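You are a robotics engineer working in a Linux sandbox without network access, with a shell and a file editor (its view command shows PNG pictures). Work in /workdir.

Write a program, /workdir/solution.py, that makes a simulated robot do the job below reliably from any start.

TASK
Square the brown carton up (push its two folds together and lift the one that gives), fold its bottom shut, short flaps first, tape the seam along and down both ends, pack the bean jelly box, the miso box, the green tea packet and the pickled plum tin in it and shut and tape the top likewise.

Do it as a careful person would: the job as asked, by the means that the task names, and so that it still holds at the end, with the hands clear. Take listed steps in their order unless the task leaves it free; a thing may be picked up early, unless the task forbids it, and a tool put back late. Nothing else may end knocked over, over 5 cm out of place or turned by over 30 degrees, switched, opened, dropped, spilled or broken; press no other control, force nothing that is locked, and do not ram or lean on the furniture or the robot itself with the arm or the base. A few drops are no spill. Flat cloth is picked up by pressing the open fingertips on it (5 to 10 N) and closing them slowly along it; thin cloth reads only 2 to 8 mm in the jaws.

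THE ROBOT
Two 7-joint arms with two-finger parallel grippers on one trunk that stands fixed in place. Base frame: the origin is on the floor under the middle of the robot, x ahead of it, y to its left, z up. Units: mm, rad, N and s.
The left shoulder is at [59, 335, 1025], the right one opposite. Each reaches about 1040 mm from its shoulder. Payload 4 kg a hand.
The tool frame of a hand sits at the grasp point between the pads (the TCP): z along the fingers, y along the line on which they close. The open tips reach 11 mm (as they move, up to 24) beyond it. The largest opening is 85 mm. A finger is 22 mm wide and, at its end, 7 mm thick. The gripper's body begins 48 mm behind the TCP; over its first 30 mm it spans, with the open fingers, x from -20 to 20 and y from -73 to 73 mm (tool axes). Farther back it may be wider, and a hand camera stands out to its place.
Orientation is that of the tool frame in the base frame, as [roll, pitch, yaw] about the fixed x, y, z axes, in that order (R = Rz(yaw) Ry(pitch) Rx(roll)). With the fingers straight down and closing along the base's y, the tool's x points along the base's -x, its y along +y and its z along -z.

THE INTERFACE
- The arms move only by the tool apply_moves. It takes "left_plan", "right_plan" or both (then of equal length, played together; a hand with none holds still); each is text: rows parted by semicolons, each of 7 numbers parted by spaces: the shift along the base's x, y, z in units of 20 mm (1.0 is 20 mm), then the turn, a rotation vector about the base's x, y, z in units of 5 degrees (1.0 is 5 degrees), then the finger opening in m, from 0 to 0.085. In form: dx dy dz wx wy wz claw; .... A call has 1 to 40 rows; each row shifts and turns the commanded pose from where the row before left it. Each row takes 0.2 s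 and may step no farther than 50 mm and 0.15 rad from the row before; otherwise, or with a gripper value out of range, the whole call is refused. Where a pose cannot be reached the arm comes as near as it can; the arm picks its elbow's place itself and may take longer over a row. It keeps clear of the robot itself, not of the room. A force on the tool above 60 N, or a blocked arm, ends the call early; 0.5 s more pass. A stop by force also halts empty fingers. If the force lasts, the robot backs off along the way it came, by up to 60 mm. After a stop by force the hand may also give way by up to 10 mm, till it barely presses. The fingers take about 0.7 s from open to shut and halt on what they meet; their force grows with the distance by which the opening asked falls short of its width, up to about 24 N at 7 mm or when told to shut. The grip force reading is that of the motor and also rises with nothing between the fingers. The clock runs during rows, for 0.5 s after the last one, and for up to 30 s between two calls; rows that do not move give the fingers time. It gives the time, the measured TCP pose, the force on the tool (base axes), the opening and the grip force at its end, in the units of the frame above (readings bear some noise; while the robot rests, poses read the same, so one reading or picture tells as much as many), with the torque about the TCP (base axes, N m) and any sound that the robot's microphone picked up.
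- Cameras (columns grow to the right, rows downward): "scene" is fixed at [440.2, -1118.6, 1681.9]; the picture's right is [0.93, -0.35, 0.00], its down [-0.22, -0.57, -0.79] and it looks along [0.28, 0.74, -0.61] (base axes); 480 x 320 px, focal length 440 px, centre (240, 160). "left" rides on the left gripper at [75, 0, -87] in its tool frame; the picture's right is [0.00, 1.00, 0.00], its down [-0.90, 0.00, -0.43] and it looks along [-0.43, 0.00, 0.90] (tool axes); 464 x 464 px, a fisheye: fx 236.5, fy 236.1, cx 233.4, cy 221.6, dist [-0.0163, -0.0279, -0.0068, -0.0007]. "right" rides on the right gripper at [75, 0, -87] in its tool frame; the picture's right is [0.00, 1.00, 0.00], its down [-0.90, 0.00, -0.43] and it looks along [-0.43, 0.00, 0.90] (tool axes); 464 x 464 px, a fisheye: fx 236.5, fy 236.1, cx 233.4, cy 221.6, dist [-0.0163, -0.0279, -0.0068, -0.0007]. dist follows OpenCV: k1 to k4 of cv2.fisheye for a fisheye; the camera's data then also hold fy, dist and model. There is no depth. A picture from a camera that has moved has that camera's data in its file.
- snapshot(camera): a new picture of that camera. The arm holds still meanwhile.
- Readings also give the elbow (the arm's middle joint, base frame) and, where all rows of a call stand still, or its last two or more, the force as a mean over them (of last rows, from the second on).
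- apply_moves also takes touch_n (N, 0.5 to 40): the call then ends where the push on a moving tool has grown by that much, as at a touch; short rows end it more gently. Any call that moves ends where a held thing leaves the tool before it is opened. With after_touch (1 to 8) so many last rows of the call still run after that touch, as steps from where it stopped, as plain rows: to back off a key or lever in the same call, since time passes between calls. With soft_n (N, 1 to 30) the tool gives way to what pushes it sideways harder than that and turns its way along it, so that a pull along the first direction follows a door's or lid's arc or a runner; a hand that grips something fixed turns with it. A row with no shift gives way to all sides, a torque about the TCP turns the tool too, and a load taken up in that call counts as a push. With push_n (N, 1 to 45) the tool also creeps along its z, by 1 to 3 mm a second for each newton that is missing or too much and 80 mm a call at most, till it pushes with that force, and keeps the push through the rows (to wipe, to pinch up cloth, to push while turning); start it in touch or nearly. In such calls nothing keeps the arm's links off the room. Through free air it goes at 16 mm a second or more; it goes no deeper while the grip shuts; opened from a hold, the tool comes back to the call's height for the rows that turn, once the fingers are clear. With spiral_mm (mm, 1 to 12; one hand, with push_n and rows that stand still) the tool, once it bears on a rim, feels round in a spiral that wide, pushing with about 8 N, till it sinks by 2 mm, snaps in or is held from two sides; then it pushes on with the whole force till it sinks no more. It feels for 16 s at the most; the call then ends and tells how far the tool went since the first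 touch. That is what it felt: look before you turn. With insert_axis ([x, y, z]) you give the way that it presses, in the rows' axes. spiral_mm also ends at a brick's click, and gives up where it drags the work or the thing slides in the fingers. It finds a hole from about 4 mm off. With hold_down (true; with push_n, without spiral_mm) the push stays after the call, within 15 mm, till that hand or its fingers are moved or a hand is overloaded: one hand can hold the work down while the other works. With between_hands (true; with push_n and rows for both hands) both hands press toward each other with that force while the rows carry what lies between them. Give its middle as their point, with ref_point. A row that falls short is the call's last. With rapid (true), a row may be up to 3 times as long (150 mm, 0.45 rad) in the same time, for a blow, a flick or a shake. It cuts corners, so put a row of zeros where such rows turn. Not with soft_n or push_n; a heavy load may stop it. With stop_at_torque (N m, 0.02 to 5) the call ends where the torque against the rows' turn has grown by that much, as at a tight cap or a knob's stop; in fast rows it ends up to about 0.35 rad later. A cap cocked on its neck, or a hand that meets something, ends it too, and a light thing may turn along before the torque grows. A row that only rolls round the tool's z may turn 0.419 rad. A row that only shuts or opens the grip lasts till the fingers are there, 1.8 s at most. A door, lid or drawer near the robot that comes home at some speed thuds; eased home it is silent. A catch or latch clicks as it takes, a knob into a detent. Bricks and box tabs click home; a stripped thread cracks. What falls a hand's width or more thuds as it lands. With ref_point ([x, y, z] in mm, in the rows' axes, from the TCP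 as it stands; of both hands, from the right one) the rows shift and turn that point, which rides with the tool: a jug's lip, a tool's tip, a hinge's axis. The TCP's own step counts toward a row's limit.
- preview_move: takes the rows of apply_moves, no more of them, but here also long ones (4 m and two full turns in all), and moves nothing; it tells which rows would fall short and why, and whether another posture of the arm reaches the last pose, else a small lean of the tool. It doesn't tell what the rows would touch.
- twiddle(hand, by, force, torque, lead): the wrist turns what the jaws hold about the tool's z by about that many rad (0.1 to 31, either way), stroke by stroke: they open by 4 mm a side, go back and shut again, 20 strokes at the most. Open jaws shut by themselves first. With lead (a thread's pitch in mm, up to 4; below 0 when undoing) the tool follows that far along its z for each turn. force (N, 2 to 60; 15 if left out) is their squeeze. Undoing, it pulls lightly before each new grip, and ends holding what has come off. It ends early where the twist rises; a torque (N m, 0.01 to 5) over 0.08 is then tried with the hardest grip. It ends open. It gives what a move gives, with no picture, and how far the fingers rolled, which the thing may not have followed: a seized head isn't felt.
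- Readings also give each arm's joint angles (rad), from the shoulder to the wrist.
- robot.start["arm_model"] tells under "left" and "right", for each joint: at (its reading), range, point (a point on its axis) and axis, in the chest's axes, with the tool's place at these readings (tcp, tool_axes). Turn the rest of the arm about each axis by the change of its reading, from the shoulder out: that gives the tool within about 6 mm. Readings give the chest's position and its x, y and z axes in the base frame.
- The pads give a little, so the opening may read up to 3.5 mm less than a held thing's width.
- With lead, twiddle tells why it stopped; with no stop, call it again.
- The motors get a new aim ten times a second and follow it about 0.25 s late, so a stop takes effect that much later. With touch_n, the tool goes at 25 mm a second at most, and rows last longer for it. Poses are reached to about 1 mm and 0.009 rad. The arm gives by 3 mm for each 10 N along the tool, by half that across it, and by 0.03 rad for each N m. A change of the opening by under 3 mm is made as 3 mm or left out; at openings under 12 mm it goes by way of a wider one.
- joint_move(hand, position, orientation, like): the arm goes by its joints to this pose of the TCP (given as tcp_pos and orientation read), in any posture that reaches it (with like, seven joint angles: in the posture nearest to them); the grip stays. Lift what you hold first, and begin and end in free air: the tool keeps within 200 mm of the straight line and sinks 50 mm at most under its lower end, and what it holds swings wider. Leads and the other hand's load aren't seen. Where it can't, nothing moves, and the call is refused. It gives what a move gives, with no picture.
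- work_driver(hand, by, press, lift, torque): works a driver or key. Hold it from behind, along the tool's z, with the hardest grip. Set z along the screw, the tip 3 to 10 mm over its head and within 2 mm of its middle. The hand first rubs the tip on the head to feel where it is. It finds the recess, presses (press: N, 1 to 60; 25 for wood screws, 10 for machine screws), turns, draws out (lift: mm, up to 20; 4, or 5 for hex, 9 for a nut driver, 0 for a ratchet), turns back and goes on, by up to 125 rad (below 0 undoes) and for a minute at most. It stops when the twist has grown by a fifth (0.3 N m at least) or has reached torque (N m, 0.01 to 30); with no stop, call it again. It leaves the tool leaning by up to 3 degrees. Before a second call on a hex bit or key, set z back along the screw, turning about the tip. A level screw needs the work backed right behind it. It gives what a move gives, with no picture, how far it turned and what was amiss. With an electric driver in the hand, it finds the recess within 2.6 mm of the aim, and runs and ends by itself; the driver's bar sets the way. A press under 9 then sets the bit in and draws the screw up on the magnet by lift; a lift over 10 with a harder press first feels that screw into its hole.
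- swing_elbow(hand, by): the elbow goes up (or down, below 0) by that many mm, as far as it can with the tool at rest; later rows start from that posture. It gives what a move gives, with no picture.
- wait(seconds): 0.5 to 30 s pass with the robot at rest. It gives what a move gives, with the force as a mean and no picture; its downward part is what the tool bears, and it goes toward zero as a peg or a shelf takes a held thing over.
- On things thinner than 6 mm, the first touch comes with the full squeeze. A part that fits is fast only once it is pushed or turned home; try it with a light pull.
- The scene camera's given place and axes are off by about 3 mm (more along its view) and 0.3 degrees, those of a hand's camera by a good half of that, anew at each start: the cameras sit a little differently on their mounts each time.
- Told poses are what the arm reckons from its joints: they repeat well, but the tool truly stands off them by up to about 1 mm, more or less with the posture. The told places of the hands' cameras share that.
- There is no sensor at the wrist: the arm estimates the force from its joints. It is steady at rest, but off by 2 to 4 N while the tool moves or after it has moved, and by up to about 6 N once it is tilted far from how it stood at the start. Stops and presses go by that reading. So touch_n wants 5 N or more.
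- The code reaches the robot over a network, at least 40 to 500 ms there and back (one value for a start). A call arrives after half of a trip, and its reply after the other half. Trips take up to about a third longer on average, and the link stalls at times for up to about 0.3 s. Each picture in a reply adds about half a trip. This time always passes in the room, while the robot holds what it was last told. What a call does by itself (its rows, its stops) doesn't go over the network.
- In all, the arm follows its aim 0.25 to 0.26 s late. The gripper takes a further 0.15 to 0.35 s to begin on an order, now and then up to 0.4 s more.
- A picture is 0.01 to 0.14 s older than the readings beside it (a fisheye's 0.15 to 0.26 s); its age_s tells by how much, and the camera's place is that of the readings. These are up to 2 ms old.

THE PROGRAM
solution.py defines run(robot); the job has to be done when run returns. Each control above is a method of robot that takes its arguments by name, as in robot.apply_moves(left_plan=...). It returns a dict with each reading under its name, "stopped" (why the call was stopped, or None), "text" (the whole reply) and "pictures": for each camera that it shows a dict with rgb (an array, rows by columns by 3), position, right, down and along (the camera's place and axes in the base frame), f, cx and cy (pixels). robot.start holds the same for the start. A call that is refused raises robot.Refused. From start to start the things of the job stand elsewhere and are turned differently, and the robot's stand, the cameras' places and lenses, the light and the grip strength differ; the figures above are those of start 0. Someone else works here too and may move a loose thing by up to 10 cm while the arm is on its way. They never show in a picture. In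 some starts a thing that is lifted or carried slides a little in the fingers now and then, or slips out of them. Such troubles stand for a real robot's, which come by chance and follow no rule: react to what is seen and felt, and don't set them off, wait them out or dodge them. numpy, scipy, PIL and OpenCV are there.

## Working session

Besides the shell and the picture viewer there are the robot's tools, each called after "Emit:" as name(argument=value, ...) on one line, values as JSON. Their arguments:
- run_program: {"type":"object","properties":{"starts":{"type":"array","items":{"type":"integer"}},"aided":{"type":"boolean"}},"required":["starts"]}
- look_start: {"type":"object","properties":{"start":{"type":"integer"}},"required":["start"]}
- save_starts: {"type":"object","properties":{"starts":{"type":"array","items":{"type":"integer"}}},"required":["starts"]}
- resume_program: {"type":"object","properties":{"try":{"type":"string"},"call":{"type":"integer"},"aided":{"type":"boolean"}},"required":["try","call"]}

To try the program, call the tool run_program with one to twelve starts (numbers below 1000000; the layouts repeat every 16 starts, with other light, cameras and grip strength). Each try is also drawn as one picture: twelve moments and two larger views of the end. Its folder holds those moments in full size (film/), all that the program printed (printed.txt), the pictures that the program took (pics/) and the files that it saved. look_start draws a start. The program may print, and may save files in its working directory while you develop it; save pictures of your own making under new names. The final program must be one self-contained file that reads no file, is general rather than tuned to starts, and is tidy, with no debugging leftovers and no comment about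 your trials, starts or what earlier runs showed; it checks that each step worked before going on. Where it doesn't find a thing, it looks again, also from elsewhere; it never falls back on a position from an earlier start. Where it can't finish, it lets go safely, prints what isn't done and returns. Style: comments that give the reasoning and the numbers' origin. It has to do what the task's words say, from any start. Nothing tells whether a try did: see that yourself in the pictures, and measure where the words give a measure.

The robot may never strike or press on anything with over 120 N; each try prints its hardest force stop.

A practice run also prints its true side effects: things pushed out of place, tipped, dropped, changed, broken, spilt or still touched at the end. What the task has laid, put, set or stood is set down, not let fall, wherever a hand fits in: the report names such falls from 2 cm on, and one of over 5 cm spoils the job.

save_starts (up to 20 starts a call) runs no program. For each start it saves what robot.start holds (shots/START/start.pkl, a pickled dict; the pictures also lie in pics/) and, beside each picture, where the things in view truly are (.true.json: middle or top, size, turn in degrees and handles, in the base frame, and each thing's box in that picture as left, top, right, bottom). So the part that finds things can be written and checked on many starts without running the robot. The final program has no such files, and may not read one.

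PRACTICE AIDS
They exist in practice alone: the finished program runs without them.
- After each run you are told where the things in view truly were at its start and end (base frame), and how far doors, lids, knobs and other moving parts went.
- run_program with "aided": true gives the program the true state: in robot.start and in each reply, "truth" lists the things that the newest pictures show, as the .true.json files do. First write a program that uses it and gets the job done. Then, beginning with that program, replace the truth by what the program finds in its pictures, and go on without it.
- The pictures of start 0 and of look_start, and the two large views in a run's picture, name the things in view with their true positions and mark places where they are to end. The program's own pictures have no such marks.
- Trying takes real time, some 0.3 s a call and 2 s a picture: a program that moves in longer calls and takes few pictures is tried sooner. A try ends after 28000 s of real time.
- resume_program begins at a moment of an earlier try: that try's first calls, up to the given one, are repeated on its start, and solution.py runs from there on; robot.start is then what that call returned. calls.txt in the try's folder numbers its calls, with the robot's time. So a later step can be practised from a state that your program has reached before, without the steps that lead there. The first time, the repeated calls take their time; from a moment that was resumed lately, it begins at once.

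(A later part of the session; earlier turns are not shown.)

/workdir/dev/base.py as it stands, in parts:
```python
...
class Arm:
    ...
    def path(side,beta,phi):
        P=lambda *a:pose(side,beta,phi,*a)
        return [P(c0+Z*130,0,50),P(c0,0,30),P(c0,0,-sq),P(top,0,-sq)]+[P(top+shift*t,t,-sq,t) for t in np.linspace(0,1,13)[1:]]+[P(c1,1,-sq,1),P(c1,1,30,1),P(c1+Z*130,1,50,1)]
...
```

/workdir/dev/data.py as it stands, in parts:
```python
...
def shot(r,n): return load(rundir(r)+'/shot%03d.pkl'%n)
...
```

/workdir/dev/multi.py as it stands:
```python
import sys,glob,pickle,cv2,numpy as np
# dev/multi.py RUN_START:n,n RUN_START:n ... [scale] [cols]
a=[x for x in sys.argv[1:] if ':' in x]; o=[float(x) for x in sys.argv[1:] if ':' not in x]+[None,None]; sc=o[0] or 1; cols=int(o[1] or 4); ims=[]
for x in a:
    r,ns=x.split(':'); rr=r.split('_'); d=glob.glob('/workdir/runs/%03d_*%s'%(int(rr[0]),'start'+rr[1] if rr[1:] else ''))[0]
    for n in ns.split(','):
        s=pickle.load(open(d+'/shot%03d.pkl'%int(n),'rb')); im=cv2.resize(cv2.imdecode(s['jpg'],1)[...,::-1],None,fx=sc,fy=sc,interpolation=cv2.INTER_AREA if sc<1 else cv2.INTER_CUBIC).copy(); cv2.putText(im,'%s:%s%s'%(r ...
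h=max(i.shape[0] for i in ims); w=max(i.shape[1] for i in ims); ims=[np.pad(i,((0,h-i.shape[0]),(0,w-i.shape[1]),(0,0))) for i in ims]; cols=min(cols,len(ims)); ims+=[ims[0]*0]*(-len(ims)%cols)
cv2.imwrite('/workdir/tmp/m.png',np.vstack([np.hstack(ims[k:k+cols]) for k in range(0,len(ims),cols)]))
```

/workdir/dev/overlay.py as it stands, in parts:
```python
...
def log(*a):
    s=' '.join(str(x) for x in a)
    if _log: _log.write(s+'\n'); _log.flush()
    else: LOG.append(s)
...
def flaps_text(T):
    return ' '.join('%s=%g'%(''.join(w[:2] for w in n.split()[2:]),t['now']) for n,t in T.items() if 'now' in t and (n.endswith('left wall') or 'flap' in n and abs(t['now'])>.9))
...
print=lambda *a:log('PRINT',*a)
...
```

```bash
cd /workdir; cat > dev/brief.sh <<'E'
#!/bin/bash
n=$(ls /workdir/runs | tail -1 | cut -c1-3); n=${1:-$n}
for d in /workdir/runs/${n}_*; do echo "#### $d"; grep -E "FAILED|!!|SLIPPED|CRASH|PLAN FAIL|jm |passed its|blocked|Not done|== END|make way =|joints of|thud'*[,h ]|thud$|^     +!" $d/log.txt | cut -c1-${2:-210}; done
E
chmod +x dev/brief.sh; dev/brief.sh; for s in 112 122; do echo $s; grep -E " told |##" runs/058_start$s/log.txt | sed 's/  */ /g; s/\[ /[/g; s/ \]/]/g; s/ri[bt]ofl=[^ ]*//g; s/le[bt]ofl=[^ ]*//g' | cut -c1-140; done
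```

```text
#### /workdir/runs/058_start112
   !!see_carton carton call 326 moved 12mm 1deg err [1 1 1] 1deg skew 87.4/87.5 flaps [[90, 90, 90, 90], [0, 94, 0, 94]]/[[90, 90, 90, 90], [0, 92, 1, 60]] 0.61/54/18.7
   !!see_carton carton call 329 moved 2mm 1deg err [ 1 -1  1] 0deg skew 87.7/87.5 flaps [[90, 90, 90, 90], [0, 94, 0, 94]]/[[90, 90, 90, 90], [0, 93, 1, 60]] 0.61/55/17.8
  331   838 bend+fold L e[22 11 79] F[-1  1  5] g10 stopped in row 23 (left hand): the force on the tool passed its limit at 65 N (the readings are from after the stop)
FAILED 15 shut the top call 331 Trouble('a move was stopped: stopped in row 23 (left hand): the force on the tool passed its limit at 65 N (the readings are from after the stop); the commanded pose is now the m
PRINT As I went to shut the top: a move was stopped: stopped in row 23 (left hand): the force on the tool passed its limit at 65 N (the readings are from after the stop); the commanded pose is now the measured 
  332   839           L e[-40 -48 -31] F[-2  3  6] g0 stopped in row 4 (left hand): the force on the tool passed its limit at 64 N (the readings are from after the stop)
   !!see_carton carton call 339 moved 36mm 0deg err [3 1 1] 0deg skew 89.9/90.3 flaps [[90, 90, 90, 90], [0, 94, 0, 94]]/[[90, 90, 90, 90], [1, 61, 1, 44]] 0.47/92/37.8
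   !!see_carton carton call 342 moved 0mm 0deg err [3 1 1] 0deg skew 89.4/90.3 flaps [[90, 90, 90, 90], [0, 94, 0, 94]]/[[90, 90, 90, 90], [1, 61, 1, 44]] 0.45/91/45.9
   !!see_carton carton call 349 moved 0mm 0deg err [1 0 1] 0deg skew 89.9/90.3 flaps [[90, 90, 90, 90], [0, 94, 0, 94]]/[[90, 90, 90, 90], [0, 61, 1, 44]] 0.43/96/52.8
   !!see_carton carton call 355 moved 0mm 0deg err [1 0 1] 0deg skew 89.9/90.3 flaps [[90, 90, 90, 90], [0, 94, 0, 94]]/[[90, 90, 90, 90], [0, 61, 1, 44]] 0.43/76/28.4
      joints of right off plan by 0.26 [1.25, 0.54, -0.14, 2.22, -1.3, -1.14, -1.63] [1.45, 0.52, 0.12, 2.22, -1.31, -1.02, -1.64]
      joints of right off plan by 0.30 [1.03, 0.2, -0.18, 2.15, -1.48, -0.67, -1.47] [1.28, 0.19, 0.12, 2.16, -1.5, -0.59, -1.45]
      joints of right off plan by 0.30 [1.03, 0.2, -0.18, 2.15, -1.48, -0.67, -1.46] [1.28, 0.19, 0.12, 2.16, -1.5, -0.59, -1.45]
== END call 437 t=1058 {'rip': 28, 'snap': 3, 'thud': 0}
#### /workdir/runs/058_start122
== END call 403 t=988 {'rip': 29, 'snap': 3, 'thud': 0}
#### /workdir/runs/058_start125
   !!see_carton carton call 37 moved 8mm 5deg err [ 5 -3  0] 3deg skew 83.3/75.5 0.70/65/2.7
 PLAN FAIL fold a long flap ['-0.79>-0.79>-0.13>-0.08']
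FAILED 5 shut the bottom call 92 NoWay('no way to fold a long flap') 
   !!see_carton carton call 96 moved 3mm 0deg err [1 0 0] 0deg skew 92.2/92.1 flaps [[0, 0, 0, 0], [0, 94, 0, 94]]/[[0, 0, 1, 0], [0, 64, 0, 69]] 0.52/94/37.5
 PLAN FAIL fold a long flap ['-0.51>-0.41>-0.04>0.08>0.12']
FAILED 5 shut the bottom call 98 NoWay('no way to fold a long flap') 
   !!see_carton carton call 104 moved 6mm 0deg err [2 1 0] 0deg skew 92.8/92.5 flaps [[0, 0, 0, 0], [0, 94, 0, 94]]/[[1, 0, 1, 0], [0, 64, 0, 69]] 0.54/97/43.3
  147   446           R e[  3   1 -50] F[ 1  0 -3] g22 stopped in row 12 (right hand): the arm was blocked
FAILED 7 tape the bottom call 147 Trouble('a move was stopped: stopped in row 12 (right hand): the arm was blocked; the commanded pose is now the measured one') 
PRINT As I went to tape the bottom: a move was stopped: stopped in row 12 (right hand): the arm was blocked; the commanded pose is now the measured one.
  361   961           R e[  -6   -3 -208] F[ 0 -1 -2] g22 stopped in row 12 (right hand): the arm was blocked
FAILED 17 tape the top call 361 Trouble('a move was stopped: stopped in row 12 (right hand): the arm was blocked; the commanded pose is now the measured one') 
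PRINT As I went to tape the top: a move was stopped: stopped in row 12 (right hand): the arm was blocked; the commanded pose is now the measured one.
  362   962           R e[  43  -72 -215] F[ 2 -1 -2] g22 stopped in row 4 (right hand): the arm was blocked
  363   969           R e[ -4  -3 -59] F[ 2  1 -3] g22 stopped in row 6 (right hand): the arm was blocked
FAILED 17 tape the top call 363 Trouble('a move was stopped: stopped in row 6 (right hand): the arm was blocked; the commanded pose is now the measured one') 
PRINT As I went to tape the top: a move was stopped: stopped in row 6 (right hand): the arm was blocked; the commanded pose is now the measured one.
  365   976           R e[ -4  -2 -54] F[ 1  0 -2] g22 stopped in row 6 (right hand): the arm was blocked
FAILED 17 tape the top call 365 Trouble('a move was stopped: stopped in row 6 (right hand): the arm was blocked; the commanded pose is now the measured one') 
PRINT As I went to tape the top: a move was stopped: stopped in row 6 (right hand): the arm was blocked; the commanded pose is now the measured one.
PRINT Not done: tape the top; put the tape gun back; slide the tape gun home.
== END call 376 t=1001 {'rip': 12, 'snap': 1, 'thud': 0}
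#### /workdir/runs/058_start131
 PLAN FAIL square the carton ['-1.02>-1.02>-1.02', '-1.04>-1.04>-1.05', '-1.51>-1.21>-1.12']
== END call 408 t=998 {'rip': 34, 'snap': 5, 'thud': 0}
112
 ##  babofl=90.3 frbofl=90.3 lewa=87.5  frtofl=2.6 off [2 1 0] [0 0 0]
 stick told [226.2 -49.8 -5.8] meas [238.7 -50.9 -3.7] e [5.4 0.7] F [7.4 -4.6] eL 1.3 g22 heard: rip
 on told [142.5 2.5 36.4] meas [146. 6.5 37.3] e [0.7 2.4] F [3.8 3.7] eL 1.3 g22 heard: rip, rip, rip, ripheard: rip, rip
 along told [1.5 3.9 54.4] meas [2.2 6. 55.1] e [-1.1 0.2] F [0.3 1.4] eL 0.6 g22 heard: rip, rip, rip, rip
 ## babofl=90.3  frbofl=90.3 lewa=87.5  off [2 1 0] [0 0 0]
 edge told [-2.3 7.1 54.4] meas [-2.9 3.4 53.8] e [0.9 -2.2] F [1.9 -5.6] eL 0.6 g22 
 edge told [-8.9 4.9 54.4] meas [-8.7 3.2 54.3] e [0.3 -1.7] F [1.7 -3.8] eL 0.6 g22 
 edge told [-7.5 -0.3 54.4] meas [-6.9 -1.8 54.3] e [0.7 -1.4] F [0.2 -3.1] eL 0.6 g22 
 edge told [-0.5 -15.1 54.4] meas [-5.7 -18.4 53.3] e [-2.6 -0.9] F [-4. -3.8] eL 1.1 g22 heard: rip
 down told [-2. -19.1 54.4] meas [-5.5 -22. 53.5] e [-1.4 -1.] F [-2.4 -3.4] eL 1.1 g22 
 down told [-0.5 -23.1 54.4] meas [-5.5 -25.9 53.4] e [-2.6 -0.6] F [-2.4 -1.9] eL 0.9 g22 heard: rip
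 down told [1. -27.1 54.4] meas [-4.8 -30.6 53.2] e [-2.9 -0.7] F [-3.9 -2.8] eL 1.1 g22 
 down told [2.5 -31.1 54.4] meas [-4. -35. 53.] e [-3.1 -0.8] F [-4.3 -3.4] eL 1.6 g22 
 down told [4. -35.1 54.4] meas [-3. -39.3 52.9] e [-3.4 -0.8] F [-5.1 -3.4] eL 1.8 g22 
 down told [5.5 -39.1 54.4] meas [-2.6 -43.5 52.8] e [-4.2 -0.7] F [-5.3 -2.7] eL 1.8 g22 heard: rip
 down told [7. -43.1 54.4] meas [-1.7 -48. 52.6] e [-4.3 -0.8] F [-6.5 -2.9] eL 2.1 g23 
 down told [8.5 -47.1 54.4] meas [-0.6 -52.1 52.5] e [-4.5 -0.7] F [-5.1 -2.2] eL 2.4 g23 
 down told [10. -51.1 54.4] meas [0.1 -55.9 52.5] e [-5.3 -0.5] F [-4.5 -1.2] eL 2.5 g23 
 ## babofl=90.3  frbofl=90.3 lewa=87.5  frtofl=2 off [5 1 0] [0 0 0]
 cut told [10. -51.9 51.5] meas [1.2 -57.2 49.9] e [-4.8 -1.7] F [-4.5 -5.1] eL 2.7 g23 
 cut told [9.8 -52.4 48.6] meas [1.6 -57.5 47.1] e [-4. -1.8] F [-4.9 -5.8] eL 2.7 g23 
 cut told [9.2 -52.4 45.7] meas [1.6 -57.6 44.2] e [-3.2 -2.] F [-3.4 -5.9] eL 2.7 g23 heard: snap
 ## babofl=90.3  frbofl=90.2 lewa=87.5  off [3 2 0] [0 0 1]
 ##  lewa=87.5 frbofl=90.2 babofl=90.3 
 ##  batofl=90.3 frtofl=90.3    lewa=90.5 off [1 1 -1] [0 0 -1]
 stick told [226.1 -50. -8.2] meas [238. -51. -6.2] e [5.1 1.1] F [6.5 -3.4] eL 1.5 g22 heard: rip
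 on told [142.5 2.3 33.8] meas [144.7 5.8 34.7] e [-0.7 2.2] F [1.3 3.9] eL 1.5 g22 heard: rip, rip, rip, ripheard: rip, rip
 along told [1.7 3.9 56.8] meas [-2.1 0.8 56.3] e [-2.5 -1.6] F [-0.1 -3.1] eL -0.1 g22 heard: rip, rip, rip, rip
 ## batofl=90.3  frtofl=90.3    lewa=90.5 off [2 2 -1] [0 0 -1]
 edge told [-2.1 7. 56.8] meas [-3.5 6.3 56.7] e [-1.2 -0.5] F [1.2 -5.2] eL 0.0 g22 
 edge told [-8.7 4.9 56.8] meas [-9.3 4.4 56.9] e [-0.9 -0.7] F [1.9 -4.] eL 0.1 g22 
 edge told [-7.2 -0.3 56.8] meas [-8.3 -1.1 56.9] e [-1.3 -1.] F [1.2 -3.4] eL 0.1 g22 
 edge told [-0.3 -15.1 56.8] meas [-6.7 -17.4 56.] e [-4.6 -0.2] F [-2.9 -2.] eL 0.2 g22 heard: rip
 down told [-0.3 -19.1 56.8] meas [-6.7 -21.2 56.] e [-4.5 -0.] F [-2.3 -2.7] eL 0.2 g22 
 down told [-0.3 -23.1 56.8] meas [-6.6 -25.6 56.] e [-4.3 -0.3] F [-1.2 -2.8] eL 0.2 g22 
 down told [-0.3 -27.1 56.8] meas [-6.7 -30.5 55.9] e [-4.3 -1.] F [-0.9 -3.6] eL 0.3 g22 
 down told [-0.3 -31.1 56.8] meas [-6.6 -34.2 55.9] e [-4.2 -0.7] F [-1.2 -3.9] eL 0.3 g22 
 down told [-0.3 -35.1 56.8] meas [-6.6 -38.2 56.] e [-4.3 -0.9] F [-1.1 -3.8] eL 0.4 g22 
 down told [-0.3 -39.1 56.8] meas [-6.3 -41.8 55.9] e [-3.9 -0.4] F [-1.3 -2.7] eL 0.4 g22 
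 down told [-0.3 -43.1 56.8] meas [-6.3 -45.9 55.9] e [-3.9 -0.5] F [-1.7 -2.] eL 0.4 g22 heard: rip
 down told [-0.3 -47.1 56.8] meas [-6.2 -50.6 55.9] e [-3.7 -1.] F [-1.5 -1.3] eL 0.4 g22 
 down told [-0.3 -51.1 56.8] meas [-6.2 -54.1 56.] e [-3.9 -0.8] F [-1.1 -1.8] eL 0.4 g22 
 ## batofl=90.3  frtofl=90.3    lewa=90.5 off [2 1 -1] [0 0 -1]
 cut told [0.5 -52.3 53.4] meas [-6.3 -55.4 52.5] e [-4.4 -0.9] F [-3.2 -5.] eL 0.5 g22 
 cut told [0.9 -52.9 50.1] meas [-5.6 -56. 49.2] e [-4.1 -1.1] F [-3.9 -4.8] eL 0.6 g22 heard: snap, rip
 ## batofl=90.3  frtofl=90.2   lewa=90.5  off [2 1 -1] [0 0 -1]
 ##  batofl=90.3 frtofl=90.2  lewa=90.5
122
 ##  frbofl=90.3 babofl=90.3 lewa=87.9  off [-1 0 0] [0 0 -1]
 stick told [226.4 -48.3 0.4] meas [238.7 -48.6 2.4] e [5.7 0.7] F [6.9 -6.1] eL 0.5 g22 heard: rip
 on told [141.5 3.7 24.] meas [143.8 9.9 24.6] e [0.2 5.7] F [-0.3 -0.4] eL 0.5 g22 heard: rip, rip, rip, rip, ripheard: rip
 along told [0.3 4.8 54.6] meas [2.7 9.2 55.7] e [-0.2 1.7] F [2.9 0.6] eL -0.7 g22 heard: rip, rip, rip, rip, rip
 ## babofl=90.3  frbofl=90.3 lewa=87.9  batofl=1.2 off [-1 1 0] [0 0 -1]
 edge told [-3.5 8. 54.6] meas [-8.2 2.7 53.8] e [-2.6 -3.3] F [-1.8 -6.7] eL -0.6 g22 
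 edge told [-10.1 5.8 54.6] meas [-9.7 4.7 54.5] e [0.7 -0.7] F [1.6 -6.1] eL -0.6 g22 
 edge told [-8.7 0.6 54.6] meas [-9.9 1.6 54.4] e [-0.9 1.4] F [-2.6 -3.5] eL -0.6 g22 
 edge told [-1.7 -14.2 54.6] meas [-9.6 -17.6 53.5] e [-5.1 -0.7] F [-3.8 -4.2] eL -0.2 g22 heard: rip
 down told [-3.2 -18.2 54.6] meas [-9.5 -21.3 53.6] e [-3.7 -0.6] F [-3. -6.4] eL -0.2 g22 
 down told [-1.7 -22.2 54.6] meas [-9.4 -25.7 53.4] e [-4.8 -0.7] F [-3.9 -5.5] eL -0.2 g22 
 down told [-0.2 -26.2 54.6] meas [-9.5 -30.4 53.2] e [-5.9 -0.9] F [-6. -5.] eL -0.2 g22 
 down told [1.3 -30.2 54.6] meas [-8.7 -34.1 53.2] e [-6.5 -0.5] F [-5.7 -6.7] eL -0.1 g22 
 down told [2.8 -34.2 54.6] meas [-7.8 -38.6 53.] e [-6.5 -0.5] F [-6.6 -4.4] eL 0.1 g22 heard: rip
 down told [4.3 -38.2 54.6] meas [-7.4 -43.4 52.7] e [-7. -0.7] F [-7.6 -3.5] eL 0.2 g23 
 down told [5.8 -42.2 54.6] meas [-6.9 -46.7 52.7] e [-8. 0.] F [-7.7 -4.1] eL 0.4 g23 
 down told [7.3 -46.2 54.6] meas [-5.8 -51.2 52.6] e [-8.1 -0.2] F [-8.8 -4.3] eL 1.1 g23 
 down told [8.8 -50.2 54.6] meas [-4.9 -55.4 52.5] e [-8.4 -0.2] F [-7.5 -5.3] eL 1.2 g23 
 ## babofl=90.3  frbofl=90.3 lewa=87.9  batofl=1.3 frtofl=1.7 off [1 1 0] [0 0 0]
 cut told [8.9 -51. 51.7] meas [-4. -57.4 49.6] e [-7.4 -1.6] F [-8.2 -6.6] eL 1.2 g23 
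 cut told [8.7 -51.4 48.8] meas [-3.6 -57. 46.7] e [-6.7 -1.2] F [-7.5 -6.2] eL 1.2 g23 
 cut told [8.2 -51.4 45.8] meas [-3.3 -56.9 43.9] e [-6. -1.6] F [-6.2 -8.4] eL 1.3 g23 heard: snap
 ##  babofl=90.3 lewa=87.9 frbofl=90.3  batofl=1.2 off [1 2 0] [0 0 0]
 ##  lewa=87.9  babofl=90.3 frbofl=90.3
 ##  batofl=90.3 frtofl=90.3    lewa=87.8 off [-2 0 -1] [0 0 0]
 stick told [226.4 -48.5 4.] meas [237.3 -48.8 5.8] e [5. 0.1] F [5.8 -7.6] eL 0.6 g22 heard: rip
 on told [141.5 3.5 10.3] meas [142. 8. 10.5] e [0. 4.4] F [0.2 2.4] eL 0.5 g22 heard: rip, rip, rip, rip
 along told [0.4 4.7 54.] meas [2.3 7.9 55.1] e [-0.7 0.6] F [2.5 -1.2] eL 0.1 g22 heard: rip, rip, rip, rip, rip, ripheard
 ## batofl=90.3  frtofl=90.3    lewa=87.8 off [-2 0 -1] [0 0 0]
 edge told [-3.4 7.9 54.] meas [-8.2 2.6 53.4] e [-3.3 -4.] F [-1.3 -6.5] eL 0.1 g22 
 edge told [-10. 5.7 54.] meas [-10.4 3.7 53.7] e [0.3 -1.4] F [-1.4 -6.1] eL 0.2 g22 
 edge told [-8.6 0.5 54.] meas [-9.3 0.7 54.2] e [-1.2 -0.3] F [-1.2 -4.9] eL 0.2 g22 
 edge told [-1.6 -14.3 54.] meas [-10.9 -19.1 52.6] e [-5.8 -1.5] F [-5.4 -7.5] eL 0.3 g22 heard: rip
 down told [-1.6 -18.3 54.] meas [-10.8 -22.9 52.7] e [-5.9 -1.5] F [-4.8 -7.2] eL 0.3 g22 
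 down told [-1.6 -22.3 54.] meas [-10.7 -27.7 52.7] e [-5.7 -2.3] F [-5.2 -6.7] eL 0.3 g22 
 down told [-1.6 -26.3 54.] meas [-10.5 -30.7 52.7] e [-5.7 -1.3] F [-4.1 -5.5] eL 0.3 g22 
 down told [-1.6 -30.3 54.] meas [-10.6 -35.2 52.7] e [-5.7 -1.8] F [-6. -6.5] eL 0.4 g22 
 down told [-1.6 -34.3 54.] meas [-10.5 -39. 52.7] e [-5.6 -1.6] F [-5.3 -4.5] eL 0.4 g22 
 down told [-1.6 -38.3 54.] meas [-10.5 -43.4 52.7] e [-5.6 -2.] F [-3. -6.6] eL 0.4 g22 heard: rip
 down told [-1.6 -42.3 54.] meas [-10.9 -47.4 52.8] e [-6.1 -2.1] F [-1.8 -4.8] eL 0.6 g22 
 down told [-1.6 -46.3 54.] meas [-10.4 -51.2 52.7] e [-5.5 -1.8] F [-3.2 -5.5] eL 0.6 g22 
 down told [-1.6 -50.3 54.] meas [-10.6 -54.5 52.7] e [-5.6 -1.1] F [-5.9 -5.8] eL 0.6 g22 heard: snap, rip
 ## batofl=90.3  frtofl=90.3    lewa=87.8 off [-2 0 -1] [0 0 0]
 cut told [-1. -51. 51.2] meas [-10.2 -56.5 49.6] e [-5.1 -2.] F [-6.5 -8.8] eL 0.7 g22 
 cut told [-0.8 -51.4 48.4] meas [-9.8 -56.9 47.1] e [-5.5 -2.7] F [-5.7 -7.3] eL 0.7 g22 
 cut told [-0.8 -51.5 45.6] meas [-9.9 -57.1 44.3] e [-5.5 -3.1] F [-5.7 -9.7] eL 0.7 g22 
 cut told [-1.1 -51.1 42.8] meas [-11. -56.5 41.4] e [-5.8 -2.8] F [-4.5 -8.5] eL 0.8 g22 heard: snap
 ## batofl=90.3  frtofl=90.2   lewa=87.8  off [-1 0 -1] [0 0 0]
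 ##   lewa=87.8 batofl=90.3 frtofl=90.2
```

```bash
cd /workdir; a=""; for s in 112 122 131 125; do a="$a 58_$s:$(grep 'end picture' runs/058_start$s/log.txt | awk '{print $3}' | paste -sd,)"; done; echo $a; python3 dev/multi.py $a 0.7 4; for s in 131 125; do echo $s; grep -E " told " runs/058_start$s/log.txt | sed 's/  */ /g; s/\[ /[/g; s/ \]/]/g' | awk '!/down/ || /heard/ || NR%3==0' | cut -c1-120; done
```

```text
58_112:187,436 58_122:179,393 58_131:182,407 58_125:199
131
 stick told [226.4 -48.7 1.7] meas [236.5 -48.3 3.8] e [2.7 1.3] F [3.4 -4.4] eL -2.2 g22 heard: rip
 on told [141.7 3.4 22.4] meas [146.1 7.8 23.5] e [0.6 3.6] F [-0.6 8.5] eL -2.1 g22 heard: rip, rip, rip, rip, rip, rip
 along told [0.6 4.6 54.3] meas [1.1 7.2 55.3] e [-2. 0.] F [-2.5 5.8] eL -0.5 g22 heard: rip, rip, rip, rip, rip
 edge told [-3.2 7.8 54.3] meas [-5.8 4.4 53.6] e [-0.8 -1.6] F [-1.2 -1.5] eL -0.5 g22 
 edge told [-9.8 5.6 54.3] meas [-10.7 4.2 54.2] e [-0.6 -1.1] F [-1.4 -3.5] eL -0.5 g22 
 edge told [-8.4 0.4 54.3] meas [-10.1 -0.4 54.2] e [-1.4 -0.4] F [-1.6 -3.6] eL -0.4 g22 
 edge told [-1.4 -14.4 54.3] meas [-7.2 -18.5 52.9] e [-2.3 -0.8] F [-6.1 -0.9] eL 2.1 g22 heard: rip
 down told [-2.9 -18.4 54.3] meas [-7.3 -22.3 53.2] e [-1.6 -1.2] F [-6.5 -2.2] eL 2.1 g22 heard: rip
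 down told [-1.4 -22.4 54.3] meas [-7.3 -26.2 53.] e [-2.6 -0.7] F [-6. -0.1] eL 2.1 g22 
 down told [3.1 -34.4 54.3] meas [-3.4 -39.5 52.7] e [-2.5 -1.3] F [-7.5 -1.5] eL 4.2 g22 
 down told [4.6 -38.4 54.3] meas [-2.6 -43.3 52.6] e [-3. -0.9] F [-7.7 0.7] eL 4.6 g22 heard: rip
 down told [7.6 -46.4 54.3] meas [-0.1 -51.7 52.6] e [-3.5 -1.2] F [-8.8 -1.4] eL 5.8 g22 
 cut told [9.2 -51.2 51.4] meas [1.7 -56.2 49.7] e [-2.9 -1.1] F [-8.9 -2.2] eL 6.5 g22 
 cut told [8.9 -51.6 48.6] meas [1.9 -56.6 46.9] e [-2.5 -1.4] F [-7.5 -4.] eL 6.5 g22 
 cut told [8.4 -51.7 45.7] meas [1.5 -56.5 44.1] e [-2.3 -1.5] F [-7. -4.7] eL 6.4 g22 heard: snap
 stick told [226.2 -50.5 -4.] meas [237.6 -50.3 -1.5] e [2.9 2.1] F [5.5 -3.5] eL 0.6 g22 heard: rip
 on told [142.1 1.6 16.] meas [145.6 7.2 17.] e [0.1 5.2] F [-0.6 8.6] eL 0.6 g22 heard: rip, rip, rip, rip, rip, rip
 along told [2.1 3.6 56.5] meas [0.6 4.2 56.4] e [-1.2 0.9] F [-1. 0.] eL 0.3 g22 heard: rip, rip, rip, rip, rip, rip
 edge told [-1.7 6.8 56.5] meas [-3.6 6.3 56.1] e [-1. 0.5] F [0.2 -3.4] eL 0.4 g22 
 edge told [-8.3 4.6 56.5] meas [-9.4 5.1 56.5] e [-1. 0.5] F [-2.6 -2.3] eL 0.4 g22 
 edge told [-6.9 -0.6 56.5] meas [-7.6 -0.2 56.5] e [-0.8 0.4] F [-2. -2.5] eL 0.4 g22 
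 edge told [0.1 -15.4 56.5] meas [-5.4 -17.5 55.3] e [-2.8 0.8] F [-5.5 -2.9] eL 2.5 g22 heard: rip
 down told [0.1 -19.4 56.5] meas [-5.2 -21.8 55.3] e [-2.4 0.6] F [-6.2 -0.9] eL 2.5 g22 
 down told [0.1 -23.4 56.5] meas [-5.1 -25.8 55.4] e [-2.7 0.3] F [-6.2 -2.2] eL 2.5 g22 heard: rip
 down told [0.1 -31.4 56.5] meas [-5.2 -34.2 55.3] e [-2.6 0.1] F [-5.2 -1.9] eL 2.5 g22 
 down told [0.1 -43.4 56.5] meas [-5.6 -45.9 55.4] e [-3.1 0.2] F [-4. -0.7] eL 2.5 g22 heard: rip
 cut told [0.9 -52.5 53.2] meas [-4.9 -54.9 52.1] e [-3. 0.2] F [-7.5 -2.4] eL 2.5 g22 heard: snap, rip, snap, rip, snap
125
 stick told [226.5 -49.5 5.5] meas [237.9 -49.1 7.4] e [4.8 0.7] F [4.9 -4.6] eL 1.4 g22 heard: rip
 on told [141.8 2.5 14.6] meas [142.7 8.9 14.9] e [-0.4 6.3] F [3.6 3.4] eL 1.5 g22 heard: rip, rip, rip, rip
 along told [1.3 4.2 57.5] meas [4.3 8.8 58.8] e [0.1 1.2] F [2.7 3.] eL -0.3 g22 heard: rip, rip, rip, rip, ripheard: r
 edge told [-2.5 7.3 57.5] meas [-4.8 7.1 57.6] e [-2.6 -0.5] F [2. -0.7] eL -0.2 g22 
 edge told [-9.1 5.2 57.5] meas [-8.5 3.9 57.3] e [1.1 -0.8] F [3.4 -4.8] eL -0.2 g22 
 edge told [-7.7 -0. 57.5] meas [-9.1 2. 57.7] e [-1.7 1.6] F [-0.3 -0.5] eL -0.2 g22 
 edge told [-0.7 -14.8 57.5] meas [-8.1 0.8 58.7] e [-10. 12.6] F [-7.7 9.9] eL 0.1 g22 
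 down told [-2.2 -18.8 57.5] meas [-7.5 -21.3 56.8] e [-3.6 -0.6] F [-2.4 -3.5] eL 0.4 g22 heard: rip
 down told [-0.7 -22.8 57.5] meas [-7.4 -25.5 56.7] e [-4.7 -0.5] F [-4.3 -1.4] eL 0.4 g22 
 down told [3.8 -34.8 57.5] meas [-5.3 -38.3 56.3] e [-6.4 -0.5] F [-4.9 -2.2] eL 0.4 g23 
 down told [8.3 -46.8 57.5] meas [-2.1 -51.2 56.] e [-7. -0.7] F [-6.6 -0.7] eL 0.9 g24 
 cut told [10.2 -52. 54.] meas [0.4 -56.6 52.6] e [-6.3 -1.3] F [-6.7 -3.4] eL 1.1 g24 
 cut told [10.1 -52.6 50.5] meas [1.2 -57.1 49.1] e [-5.1 -1.2] F [-4.8 -4.] eL 1.1 g24 
 cut told [9.5 -52.7 47.] meas [0.6 -57.5 45.8] e [-5.4 -2.1] F [-5.6 -4.7] eL 1.2 g24 heard: snap
```

View /workdir/tmp/m.png

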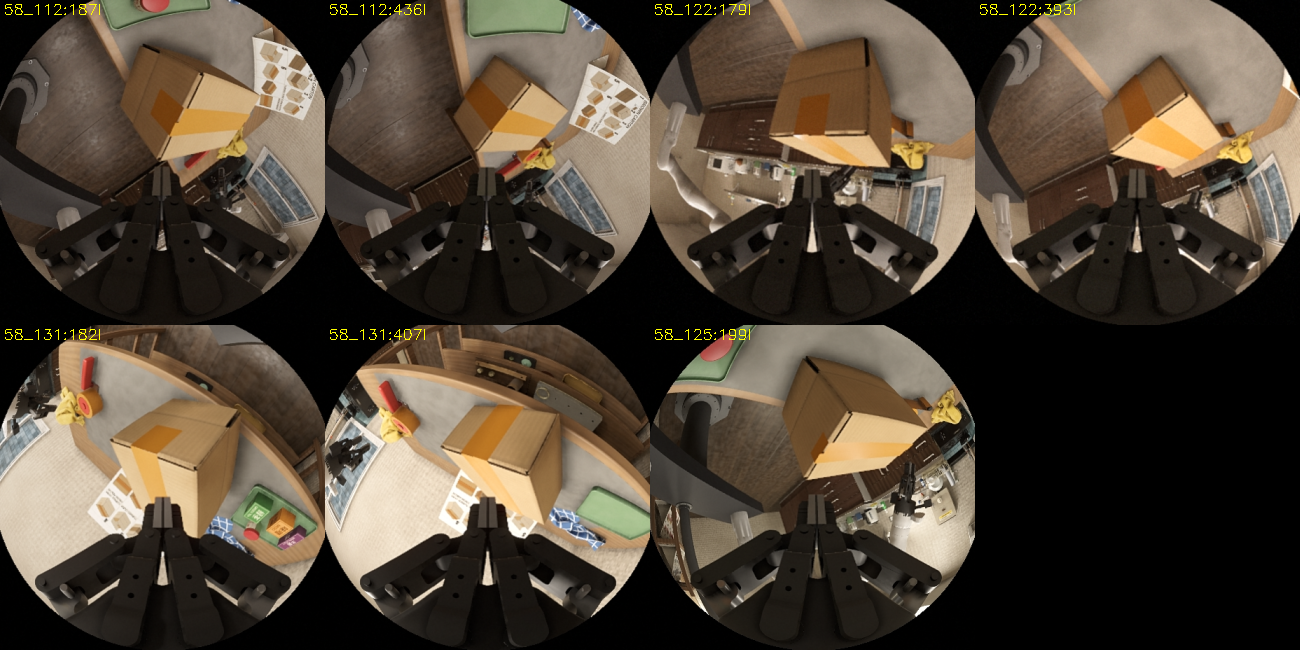

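```bash
cd /workdir; sed -n '/== 15/,/== 16/p' runs/058_start112/log.txt | cut -c1-200 | head -32; echo; sed -n '/== 5/,/== 6/p' runs/058_start125/log.txt | cut -c1-220 | head -22; sed -n '/== 7/,/stick/p;/== 17/,$p' runs/058_start125/log.txt | cut -c1-220 | grep -v PRINT
```

```text
== 15 shut the top  call 294  t=734
 plan fold a short flap =1.00 1.00 0s ['r az-160 ln2']
  303   756 fold      R e[ 4  3 15] F[ 2  3 22] g0 
   see_flaps carton call 306 moved 1mm 1deg err [-2 -2  1] 0deg skew 89.3/87.5 0.51/120/75.7
 plan fold a short flap =1.00 1.00 1s ['r az-41 ln12']
  311   773 fold      R e[ 0 -1  1] F[1 2 5] g0 
   see_flaps carton call 315 moved 2mm 2deg err [0 0 1] 1deg skew 89.3/87.5 flaps [[90, 90, 90, 90], [0, 45, 0, 46]]/[[90, 90, 90, 90], [0, 61, 1, 44]] 0.55/122/36.6
 plan hold the short flaps down =0.97 0.97 1s ['r az178 ln18']
      unconvincing carton call 320 0.42/87/40.2 err [2 2 1] 1deg skew 86.5/87.5 flaps [[90, 90, 90, 90], [0, 45, 0, 46]]/[[90, 90, 90, 90], [0, 61, 1, 44]]
   see_carton carton call 320 moved 3mm 2deg err [2 2 1] 1deg skew 86.5/87.5 flaps [[90, 90, 90, 90], [0, 45, 0, 46]]/[[90, 90, 90, 90], [0, 61, 1, 44]] 0.42/87/40.2
  322   805 catch+spa R e[ 2 -1  4] F[ 3 -3  9] g86 
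 plan fold a long flap =0.69 0.69>0.69>0.69>0.69>0.69>0.69 8s ['l az87 ln38', 'r az-134 ln11']
      why: 0.69 r bend3 [ 7 46  7] s22 ; 0.84 r ease hold37[-0.3  0.5 -0.9  1.7 -2.7 -0.9  0.2]
   !!see_carton carton call 326 moved 12mm 1deg err [1 1 1] 1deg skew 87.4/87.5 flaps [[90, 90, 90, 90], [0, 94, 0, 94]]/[[90, 90, 90, 90], [0, 92, 1, 60]] 0.61/54/18.7
 plan fold a long flap =0.47 0.47>0.47>0.47>0.47>0.47>0.47 8s ['l az87 ln38', 'r az-134 ln11']
      why: 0.47 r bend3 [  7 -46   7] s16 ; 0.84 r ease hold37[-0.3  0.5 -0.9  1.7 -2.7 -0.9  0.1] ; 0.96 apart fold8 [ -7  25 -27]-[-42  15 -93]
   !!see_carton carton call 329 moved 2mm 1deg err [ 1 -1  1] 0deg skew 87.7/87.5 flaps [[90, 90, 90, 90], [0, 94, 0, 94]]/[[90, 90, 90, 90], [0, 93, 1, 60]] 0.61/55/17.8
  331   838 bend+fold L e[22 11 79] F[-1  1  5] g10 stopped in row 23 (left hand): the force on the tool passed its limit at 65 N (the readings are from after the stop)
FAILED 15 shut the top call 331 Trouble('a move was stopped: stopped in row 23 (left hand): the force on the tool passed its limit at 65 N (the readings are from after the stop); the commanded pose is
PRINT As I went to shut the top: a move was stopped: stopped in row 23 (left hand): the force on the tool passed its limit at 65 N (the readings are from after the stop); the commanded pose is now the
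  332   839           L e[-40 -48 -31] F[-2  3  6] g0 stopped in row 4 (left hand): the force on the tool passed its limit at 64 N (the readings are from after the stop)
== 15 shut the top  call 332  t=839 AGAIN
 plan move the carton =1.00 1.00 1s ['r az135 ln3']
   !!see_carton carton call 339 moved 36mm 0deg err [3 1 1] 0deg skew 89.9/90.3 flaps [[90, 90, 90, 90], [0, 94, 0, 94]]/[[90, 90, 90, 90], [1, 61, 1, 44]] 0.47/92/37.8
 plan move the carton =1.00 1.00 0s ['r az135 ln1']
   !!see_carton carton call 342 moved 0mm 0deg err [3 1 1] 0deg skew 89.4/90.3 flaps [[90, 90, 90, 90], [0, 94, 0, 94]]/[[90, 90, 90, 90], [1, 61, 1, 44]] 0.45/91/45.9
  345   862 drag+set  R e[0 0 0] F[-2  0  0] g4 
      unconvincing carton call 349 0.43/96/52.8 err [ 1 -1  1] 1deg skew 90.4/90.3 flaps [[90, 90, 90, 90], [0, 94, 0, 94]]/[[90, 90, 90, 90], [0, 61, 1, 44]]
   !!see_carton carton call 349 moved 0mm 0deg err [1 0 1] 0deg skew 89.9/90.3 flaps [[90, 90, 90, 90], [0, 94, 0, 94]]/[[90, 90, 90, 90], [0, 61, 1, 44]] 0.43/96/52.8
 plan hold the short flaps down =0.49 0.48>0.48>0.50>0.49>0.49>0.49 0.48>0.48>0.48>0.48>0.48>0.49 4s ['r az-131 ln12']
      why: 0.49 r catch3 [ 7 46  7] s22 ; 0.54 r ease room8[ 0.   0.7 -0.5  1.6 -2.8 -0.7  0.3]
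      unconvincing carton call 355 0.43/76/28.4 err [3 1 1] 0deg skew 88.8/90.3 flaps [[90, 90, 90, 90], [0, 94, 0, 94]]/[[90, 90, 90, 90], [0, 61, 1, 44]]

== 5 shut the bottom  call 63  t=209
 plan fold a short flap =0.46 -0.60>0.19>0.19>0.38>0.38>0.38 -0.34>0.36>0.36>0.36>0.36>0.46 3s ['l az-144 ln26']
      why: 0.46 l reach start0 ; 0.47 l still fold5 link7 ; 0.52 l fold11 [ -7 -55 -63] s19
   72   235 fold      L e[0 0 1] F[-2  1  5] g0 
   see_flaps carton call 76 moved 2mm 1deg err [ 1 -1  0] 0deg skew 90.2/91.1 0.53/102/37.7
 plan fold a short flap =1.00 1.00 0s ['l az-106 ln7']
   81   262 fold      L e[ 0 -1  1] F[-2  3  4] g0 
   see_flaps carton call 85 moved 2mm 0deg err [ 0 -1  0] 0deg skew 90.2/91.4 0.60/178/58.5
 plan hold the short flaps down =0.96 0.91>0.96 1s ['l az-120 ln10']
   92   291 catch+spa L e[ 0 -1  2] F[-1  1  7] g85 
 PLAN FAIL fold a long flap ['-0.79>-0.79>-0.13>-0.08']
      why: -0.08 apart fold7 [   0    0 -205]-[ 87 -12 -91] ; 0.68 l bend3 [ -7 -46   7] s22
FAILED 5 shut the bottom call 92 NoWay('no way to fold a long flap') 
PRINT As I went to shut the bottom: no way to fold a long flap.
== 5 shut the bottom  call 93  t=306 AGAIN
 plan hold the short flaps down =0.49 0.44>0.49>0.49>0.49>0.49>0.49 0.48>0.48>0.48>0.48>0.48>0.48 5s ['l az-120 ln11']
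      why: 0.49 l catch3 [-7 46  7] s16 ; 0.79 l reach near2
   !!see_carton carton call 96 moved 3mm 0deg err [1 0 0] 0deg skew 92.2/92.1 flaps [[0, 0, 0, 0], [0, 94, 0, 94]]/[[0, 0, 1, 0], [0, 64, 0, 69]] 0.52/94/37.5
   98   318 catch+spa L e[0 0 1] F[0 2 6] g86 
 PLAN FAIL fold a long flap ['-0.51>-0.41>-0.04>0.08>0.12']
      why: 0.12 apart fold7 [   0    0 -250]-[  58  -34 -152] ; 0.70 l bend3 [ -7 -46   7] s22
FAILED 5 shut the bottom call 98 NoWay('no way to fold a long flap') 
== 7 tape the bottom  call 145  t=435
 plan tape the seam =1.00 1.00 1s ['r az-144 ln62', 'l az117 ln69']
   REFUSED joint_move it found no way there; nothing moved right [0.2, 1.12, -0.62, 0.66, -0.72, 0.34, 0.42] [0.17, 1.1, -0.85, 0.69, -1.66, -0.23, 0.47]
  147   446           R e[  3   1 -50] F[ 1  0 -3] g22 stopped in row 12 (right hand): the arm was blocked
FAILED 7 tape the bottom call 147 Trouble('a move was stopped: stopped in row 12 (right hand): the arm was blocked; the commanded pose is now the measured one') 
== 7 tape the bottom  call 148  t=450 AGAIN
 plan tape the seam =1.00 1.00 2s ['r az-138 ln57', 'l az111 ln72']
   REFUSED joint_move it found no way there; nothing moved right [0.21, 1.11, -0.58, 0.66, -0.86, 0.3, 0.42] [0.16, 1.1, -0.88, 0.71, -1.64, -0.24, 0.43]
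  149   455           R e[  1   2 -15] F[ 2  0 -4] g22 
   REFUSED joint_move it found no way there; nothing moved right [0.48, 1.0, 0.26, 0.74, -1.44, 0.23, -0.7] [0.35, 1.03, -0.22, 0.74, -1.76, -0.11, -0.32]
  150   458           R e[-1  1  3] F[ 2  0 -5] g22 
   grip call 155 place [-52.1 -18.   -3.7] slant 52 stayed True centre err [1. 2. 1.]
      ## lebofl=89.6 frbofl=87.2 babofl=87.4 lewa=87.5 ribofl=89.6 frtofl=3.1 off [-2  1  0] [ 0  0 -1]
    stick told [226.5 -49.5   5.5] meas [237.9 -49.1   7.4] e [4.8 0.7] F [ 4.9 -4.6] eL 1.4 g22 heard: rip
== 17 tape the top  call 359  t=947
 plan tape the seam =0.88 0.82>0.88 4s ['r az-147 ln62', 'l az115 ln47']
   REFUSED joint_move it found no way there; nothing moved right [0.2, 1.15, -0.56, 0.67, -0.83, 0.36, 0.48] [0.15, 1.18, -0.87, 0.7, -1.65, -0.22, 0.49]
  361   961           R e[  -6   -3 -208] F[ 0 -1 -2] g22 stopped in row 12 (right hand): the arm was blocked
FAILED 17 tape the top call 361 Trouble('a move was stopped: stopped in row 12 (right hand): the arm was blocked; the commanded pose is now the measured one') 
  362   962           R e[  43  -72 -215] F[ 2 -1 -2] g22 stopped in row 4 (right hand): the arm was blocked
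== 17 tape the top  call 362  t=962 AGAIN
 plan tape the seam =0.88 0.75>0.88 4s ['r az-138 ln55', 'l az112 ln47']
   REFUSED joint_move it found no way there; nothing moved right [0.42, 1.27, 0.16, 0.73, -1.52, 0.22, -0.47] [0.32, 1.18, -0.38, 0.7, -2.03, -0.19, -0.01]
  363   969           R e[ -4  -3 -59] F[ 2  1 -3] g22 stopped in row 6 (right hand): the arm was blocked
FAILED 17 tape the top call 363 Trouble('a move was stopped: stopped in row 6 (right hand): the arm was blocked; the commanded pose is now the measured one') 
  364   971           R e[ -3   0 -19] F[ 2  0 -3] g22 
== 17 tape the top  call 364  t=971 AGAIN
 plan tape the seam =0.88 0.85>0.88 2s ['r az-141 ln57', 'l az113 ln48']
   REFUSED joint_move it found no way there; nothing moved right [0.37, 1.28, -0.04, 0.72, -1.41, 0.11, -0.5] [0.29, 1.2, -0.51, 0.68, -1.94, -0.26, -0.03]
  365   976           R e[ -4  -2 -54] F[ 1  0 -2] g22 stopped in row 6 (right hand): the arm was blocked
FAILED 17 tape the top call 365 Trouble('a move was stopped: stopped in row 6 (right hand): the arm was blocked; the commanded pose is now the measured one') 
  366   978           R e[ -2  -1 -16] F[ 1  1 -1] g22 
   grip call 367 place [-51.5 -18.   -1.9] slant 52 stayed False centre err [1. 2. 1.]
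 plan put the tape gun back =1.00 1.00 1s ['r az-134 ln37']
   grip call 371 place [-50.6 -18.    1.1] slant 52 stayed True centre err [-1. -0. -2.]
  374   999           R e[ 1 -1  3] F[0 0 0] g50 
== END call 376 t=1001 {'rip': 12, 'snap': 1, 'thud': 0}
```

```bash
cd /workdir; ls runs/058_start112 | grep -E "shot3[012]" | tr '\n' ' '; python3 dev/multi.py 58_112:312,313,319,320,325,326,328,329 0.7 4
```

```text
shot300.pkl shot301.pkl shot305.pkl shot306.pkl shot308.pkl shot309.pkl shot314.pkl shot315.pkl shot319.pkl shot320.pkl shot325.pkl shot326.pkl shot328.pkl shot329.pkl Traceback (most recent call last):
  File "/workdir/dev/multi.py", line 7, in <module>
    s=pickle.load(open(d+'/shot%03d.pkl'%int(n),'rb')); im=cv2.resize(cv2.imdecode(s['jpg'],1)[...,::-1],None,fx=sc,fy=sc,interpolation=cv2.INTER_AREA if sc<1 else cv2.INTER_CUBIC).copy(); cv2.putText(im,'%s:%s%s'%(r,n,s['cam'][0]),(3,14),0,.5,(0,255,255)); ims.append(im)
                  ~~~~^^^^^^^^^^^^^^^^^^^^^^^^^^^^^^^
FileNotFoundError: [Errno 2] No such file or directory: '/workdir/runs/058_start112/shot312.pkl'
```

```bash
cd /workdir; python3 dev/multi.py 58_112:300,301,305,306,314,315,325,326 0.7 4; cat > tmp/c2.py <<'E'
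import sys; sys.path.insert(0,'dev')
from data import *
for n in (300,301,305,306,309,315):
    s=shot('58_112',n); T=s['truth']; c=s['state']['carton']
    print(n,flaps_text(T),{k[:5]:(np.round((np.array(t['centre'])-c.centre)@c.axes).tolist(),t['tilt']) for k,t in T.items() if k in GOODS})
print({k:t.centre for k,t in s['state']['packed'].items()})
E
python3 tmp/c2.py;  sed -n '/== 11/,/== 15/p' runs/058_start112/log.txt | cut -c1-150 | grep -E "==|down|see_"
```

```text
300 ribofl=89.8 babofl=90.1 frbofl=90.1 lewa=87.5 lebofl=89.8 {'bean ': ([40.0, -2.0, -33.0], 1), 'miso ': ([-53.0, -5.0, -15.0], 23), 'green': ([-69.0, -1.0, 20.0], 23), 'pickl': ([44.0, -2.0, 3.0], 1)}
301 ribofl=89.8 babofl=90.1 frbofl=90.1 lewa=87.5 {'bean ': ([40.0, -2.0, -33.0], 1), 'miso ': ([-53.0, -5.0, -15.0], 23), 'green': ([-69.0, -1.0, 20.0], 23), 'pickl': ([44.0, -2.0, 3.0], 1)}
305 ritofl=44.5 ribofl=89.7 lewa=87.5 babofl=90 frbofl=90.1 {'bean ': ([40.0, 1.0, -33.0], 4), 'miso ': ([-53.0, -2.0, -16.0], 21), 'green': ([-70.0, 2.0, 19.0], 21), 'pickl': ([41.0, 2.0, 3.0], 4)}
306 ritofl=44.5 ribofl=89.7 lewa=87.5 babofl=90 frbofl=90.1 {'bean ': ([40.0, 1.0, -33.0], 4), 'miso ': ([-53.0, -2.0, -16.0], 21), 'green': ([-70.0, 2.0, 19.0], 21), 'pickl': ([41.0, 2.0, 3.0], 4)}
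309 lewa=87.5 ritofl=44.5 lebofl=89.7 frbofl=90.1 babofl=90 ribofl=89.7 {'bean ': ([41.0, 0.0, -33.0], 4), 'miso ': ([-52.0, -2.0, -16.0], 21), 'green': ([-69.0, 3.0, 19.0], 21), 'pickl': ([42.0, 1.0, 3.0], 4)}
315 letofl=60.9 ritofl=44.4 lewa=87.5 lebofl=89.7 babofl=90 frbofl=90 ribofl=89.7 {'bean ': ([41.0, -3.0, -33.0], 4), 'miso ': ([-52.0, -7.0, -16.0], 21), 'green': ([-69.0, -3.0, 19.0], 21), 'pickl': ([42.0, -3.0, 3.0], 4)}
{'bean jelly box': array([ 46. ,  -0. , -32.5]), 'miso box': array([-46. ,   0. , -26.5]), 'green tea packet': array([-46. ,   0. ,  11.5]), 'pickled plum tin': array([46., -0.,  3.])}
== 11 pack the bean jelly box  call 216  t=535
   see_carton carton call 220 moved 1mm 1deg err [-1 -1  1] 1deg skew 89.8/87.5 0.61/18/1.2
  233   584 down      L e[1 0 3] F[-1  0  1] g38 stopped in row 6 (left hand): the force on the tool changed by as much as was asked
== 12 pack the miso box  call 235  t=589
   see_carton carton call 238 moved 2mm 1deg err [ 0 -3  1] 2deg skew 90.1/87.5 0.54/123/42.9
  251   630 down      L e[ 1 -1 26] F[ 1 -1 -2] g52 stopped in row 3 (left hand): the force on the tool changed by as much as was asked
== 13 pack the green tea packet  call 253  t=635
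   see_thing green tea packet call 265 moved 31mm 1deg err [ 2 -3  0] -1deg tilt 0 0.94/38/21.4
  275   693 down      L e[ 1  0 26] F[0 0 1] g47 stopped in row 3 (left hand): the force on the tool changed by as much as was asked
== 14 pack the pickled plum tin  call 277  t=697
  292   730 down      L e[ 0 -1  3] F[0 0 4] g52 
== 15 shut the top  call 294  t=734
```

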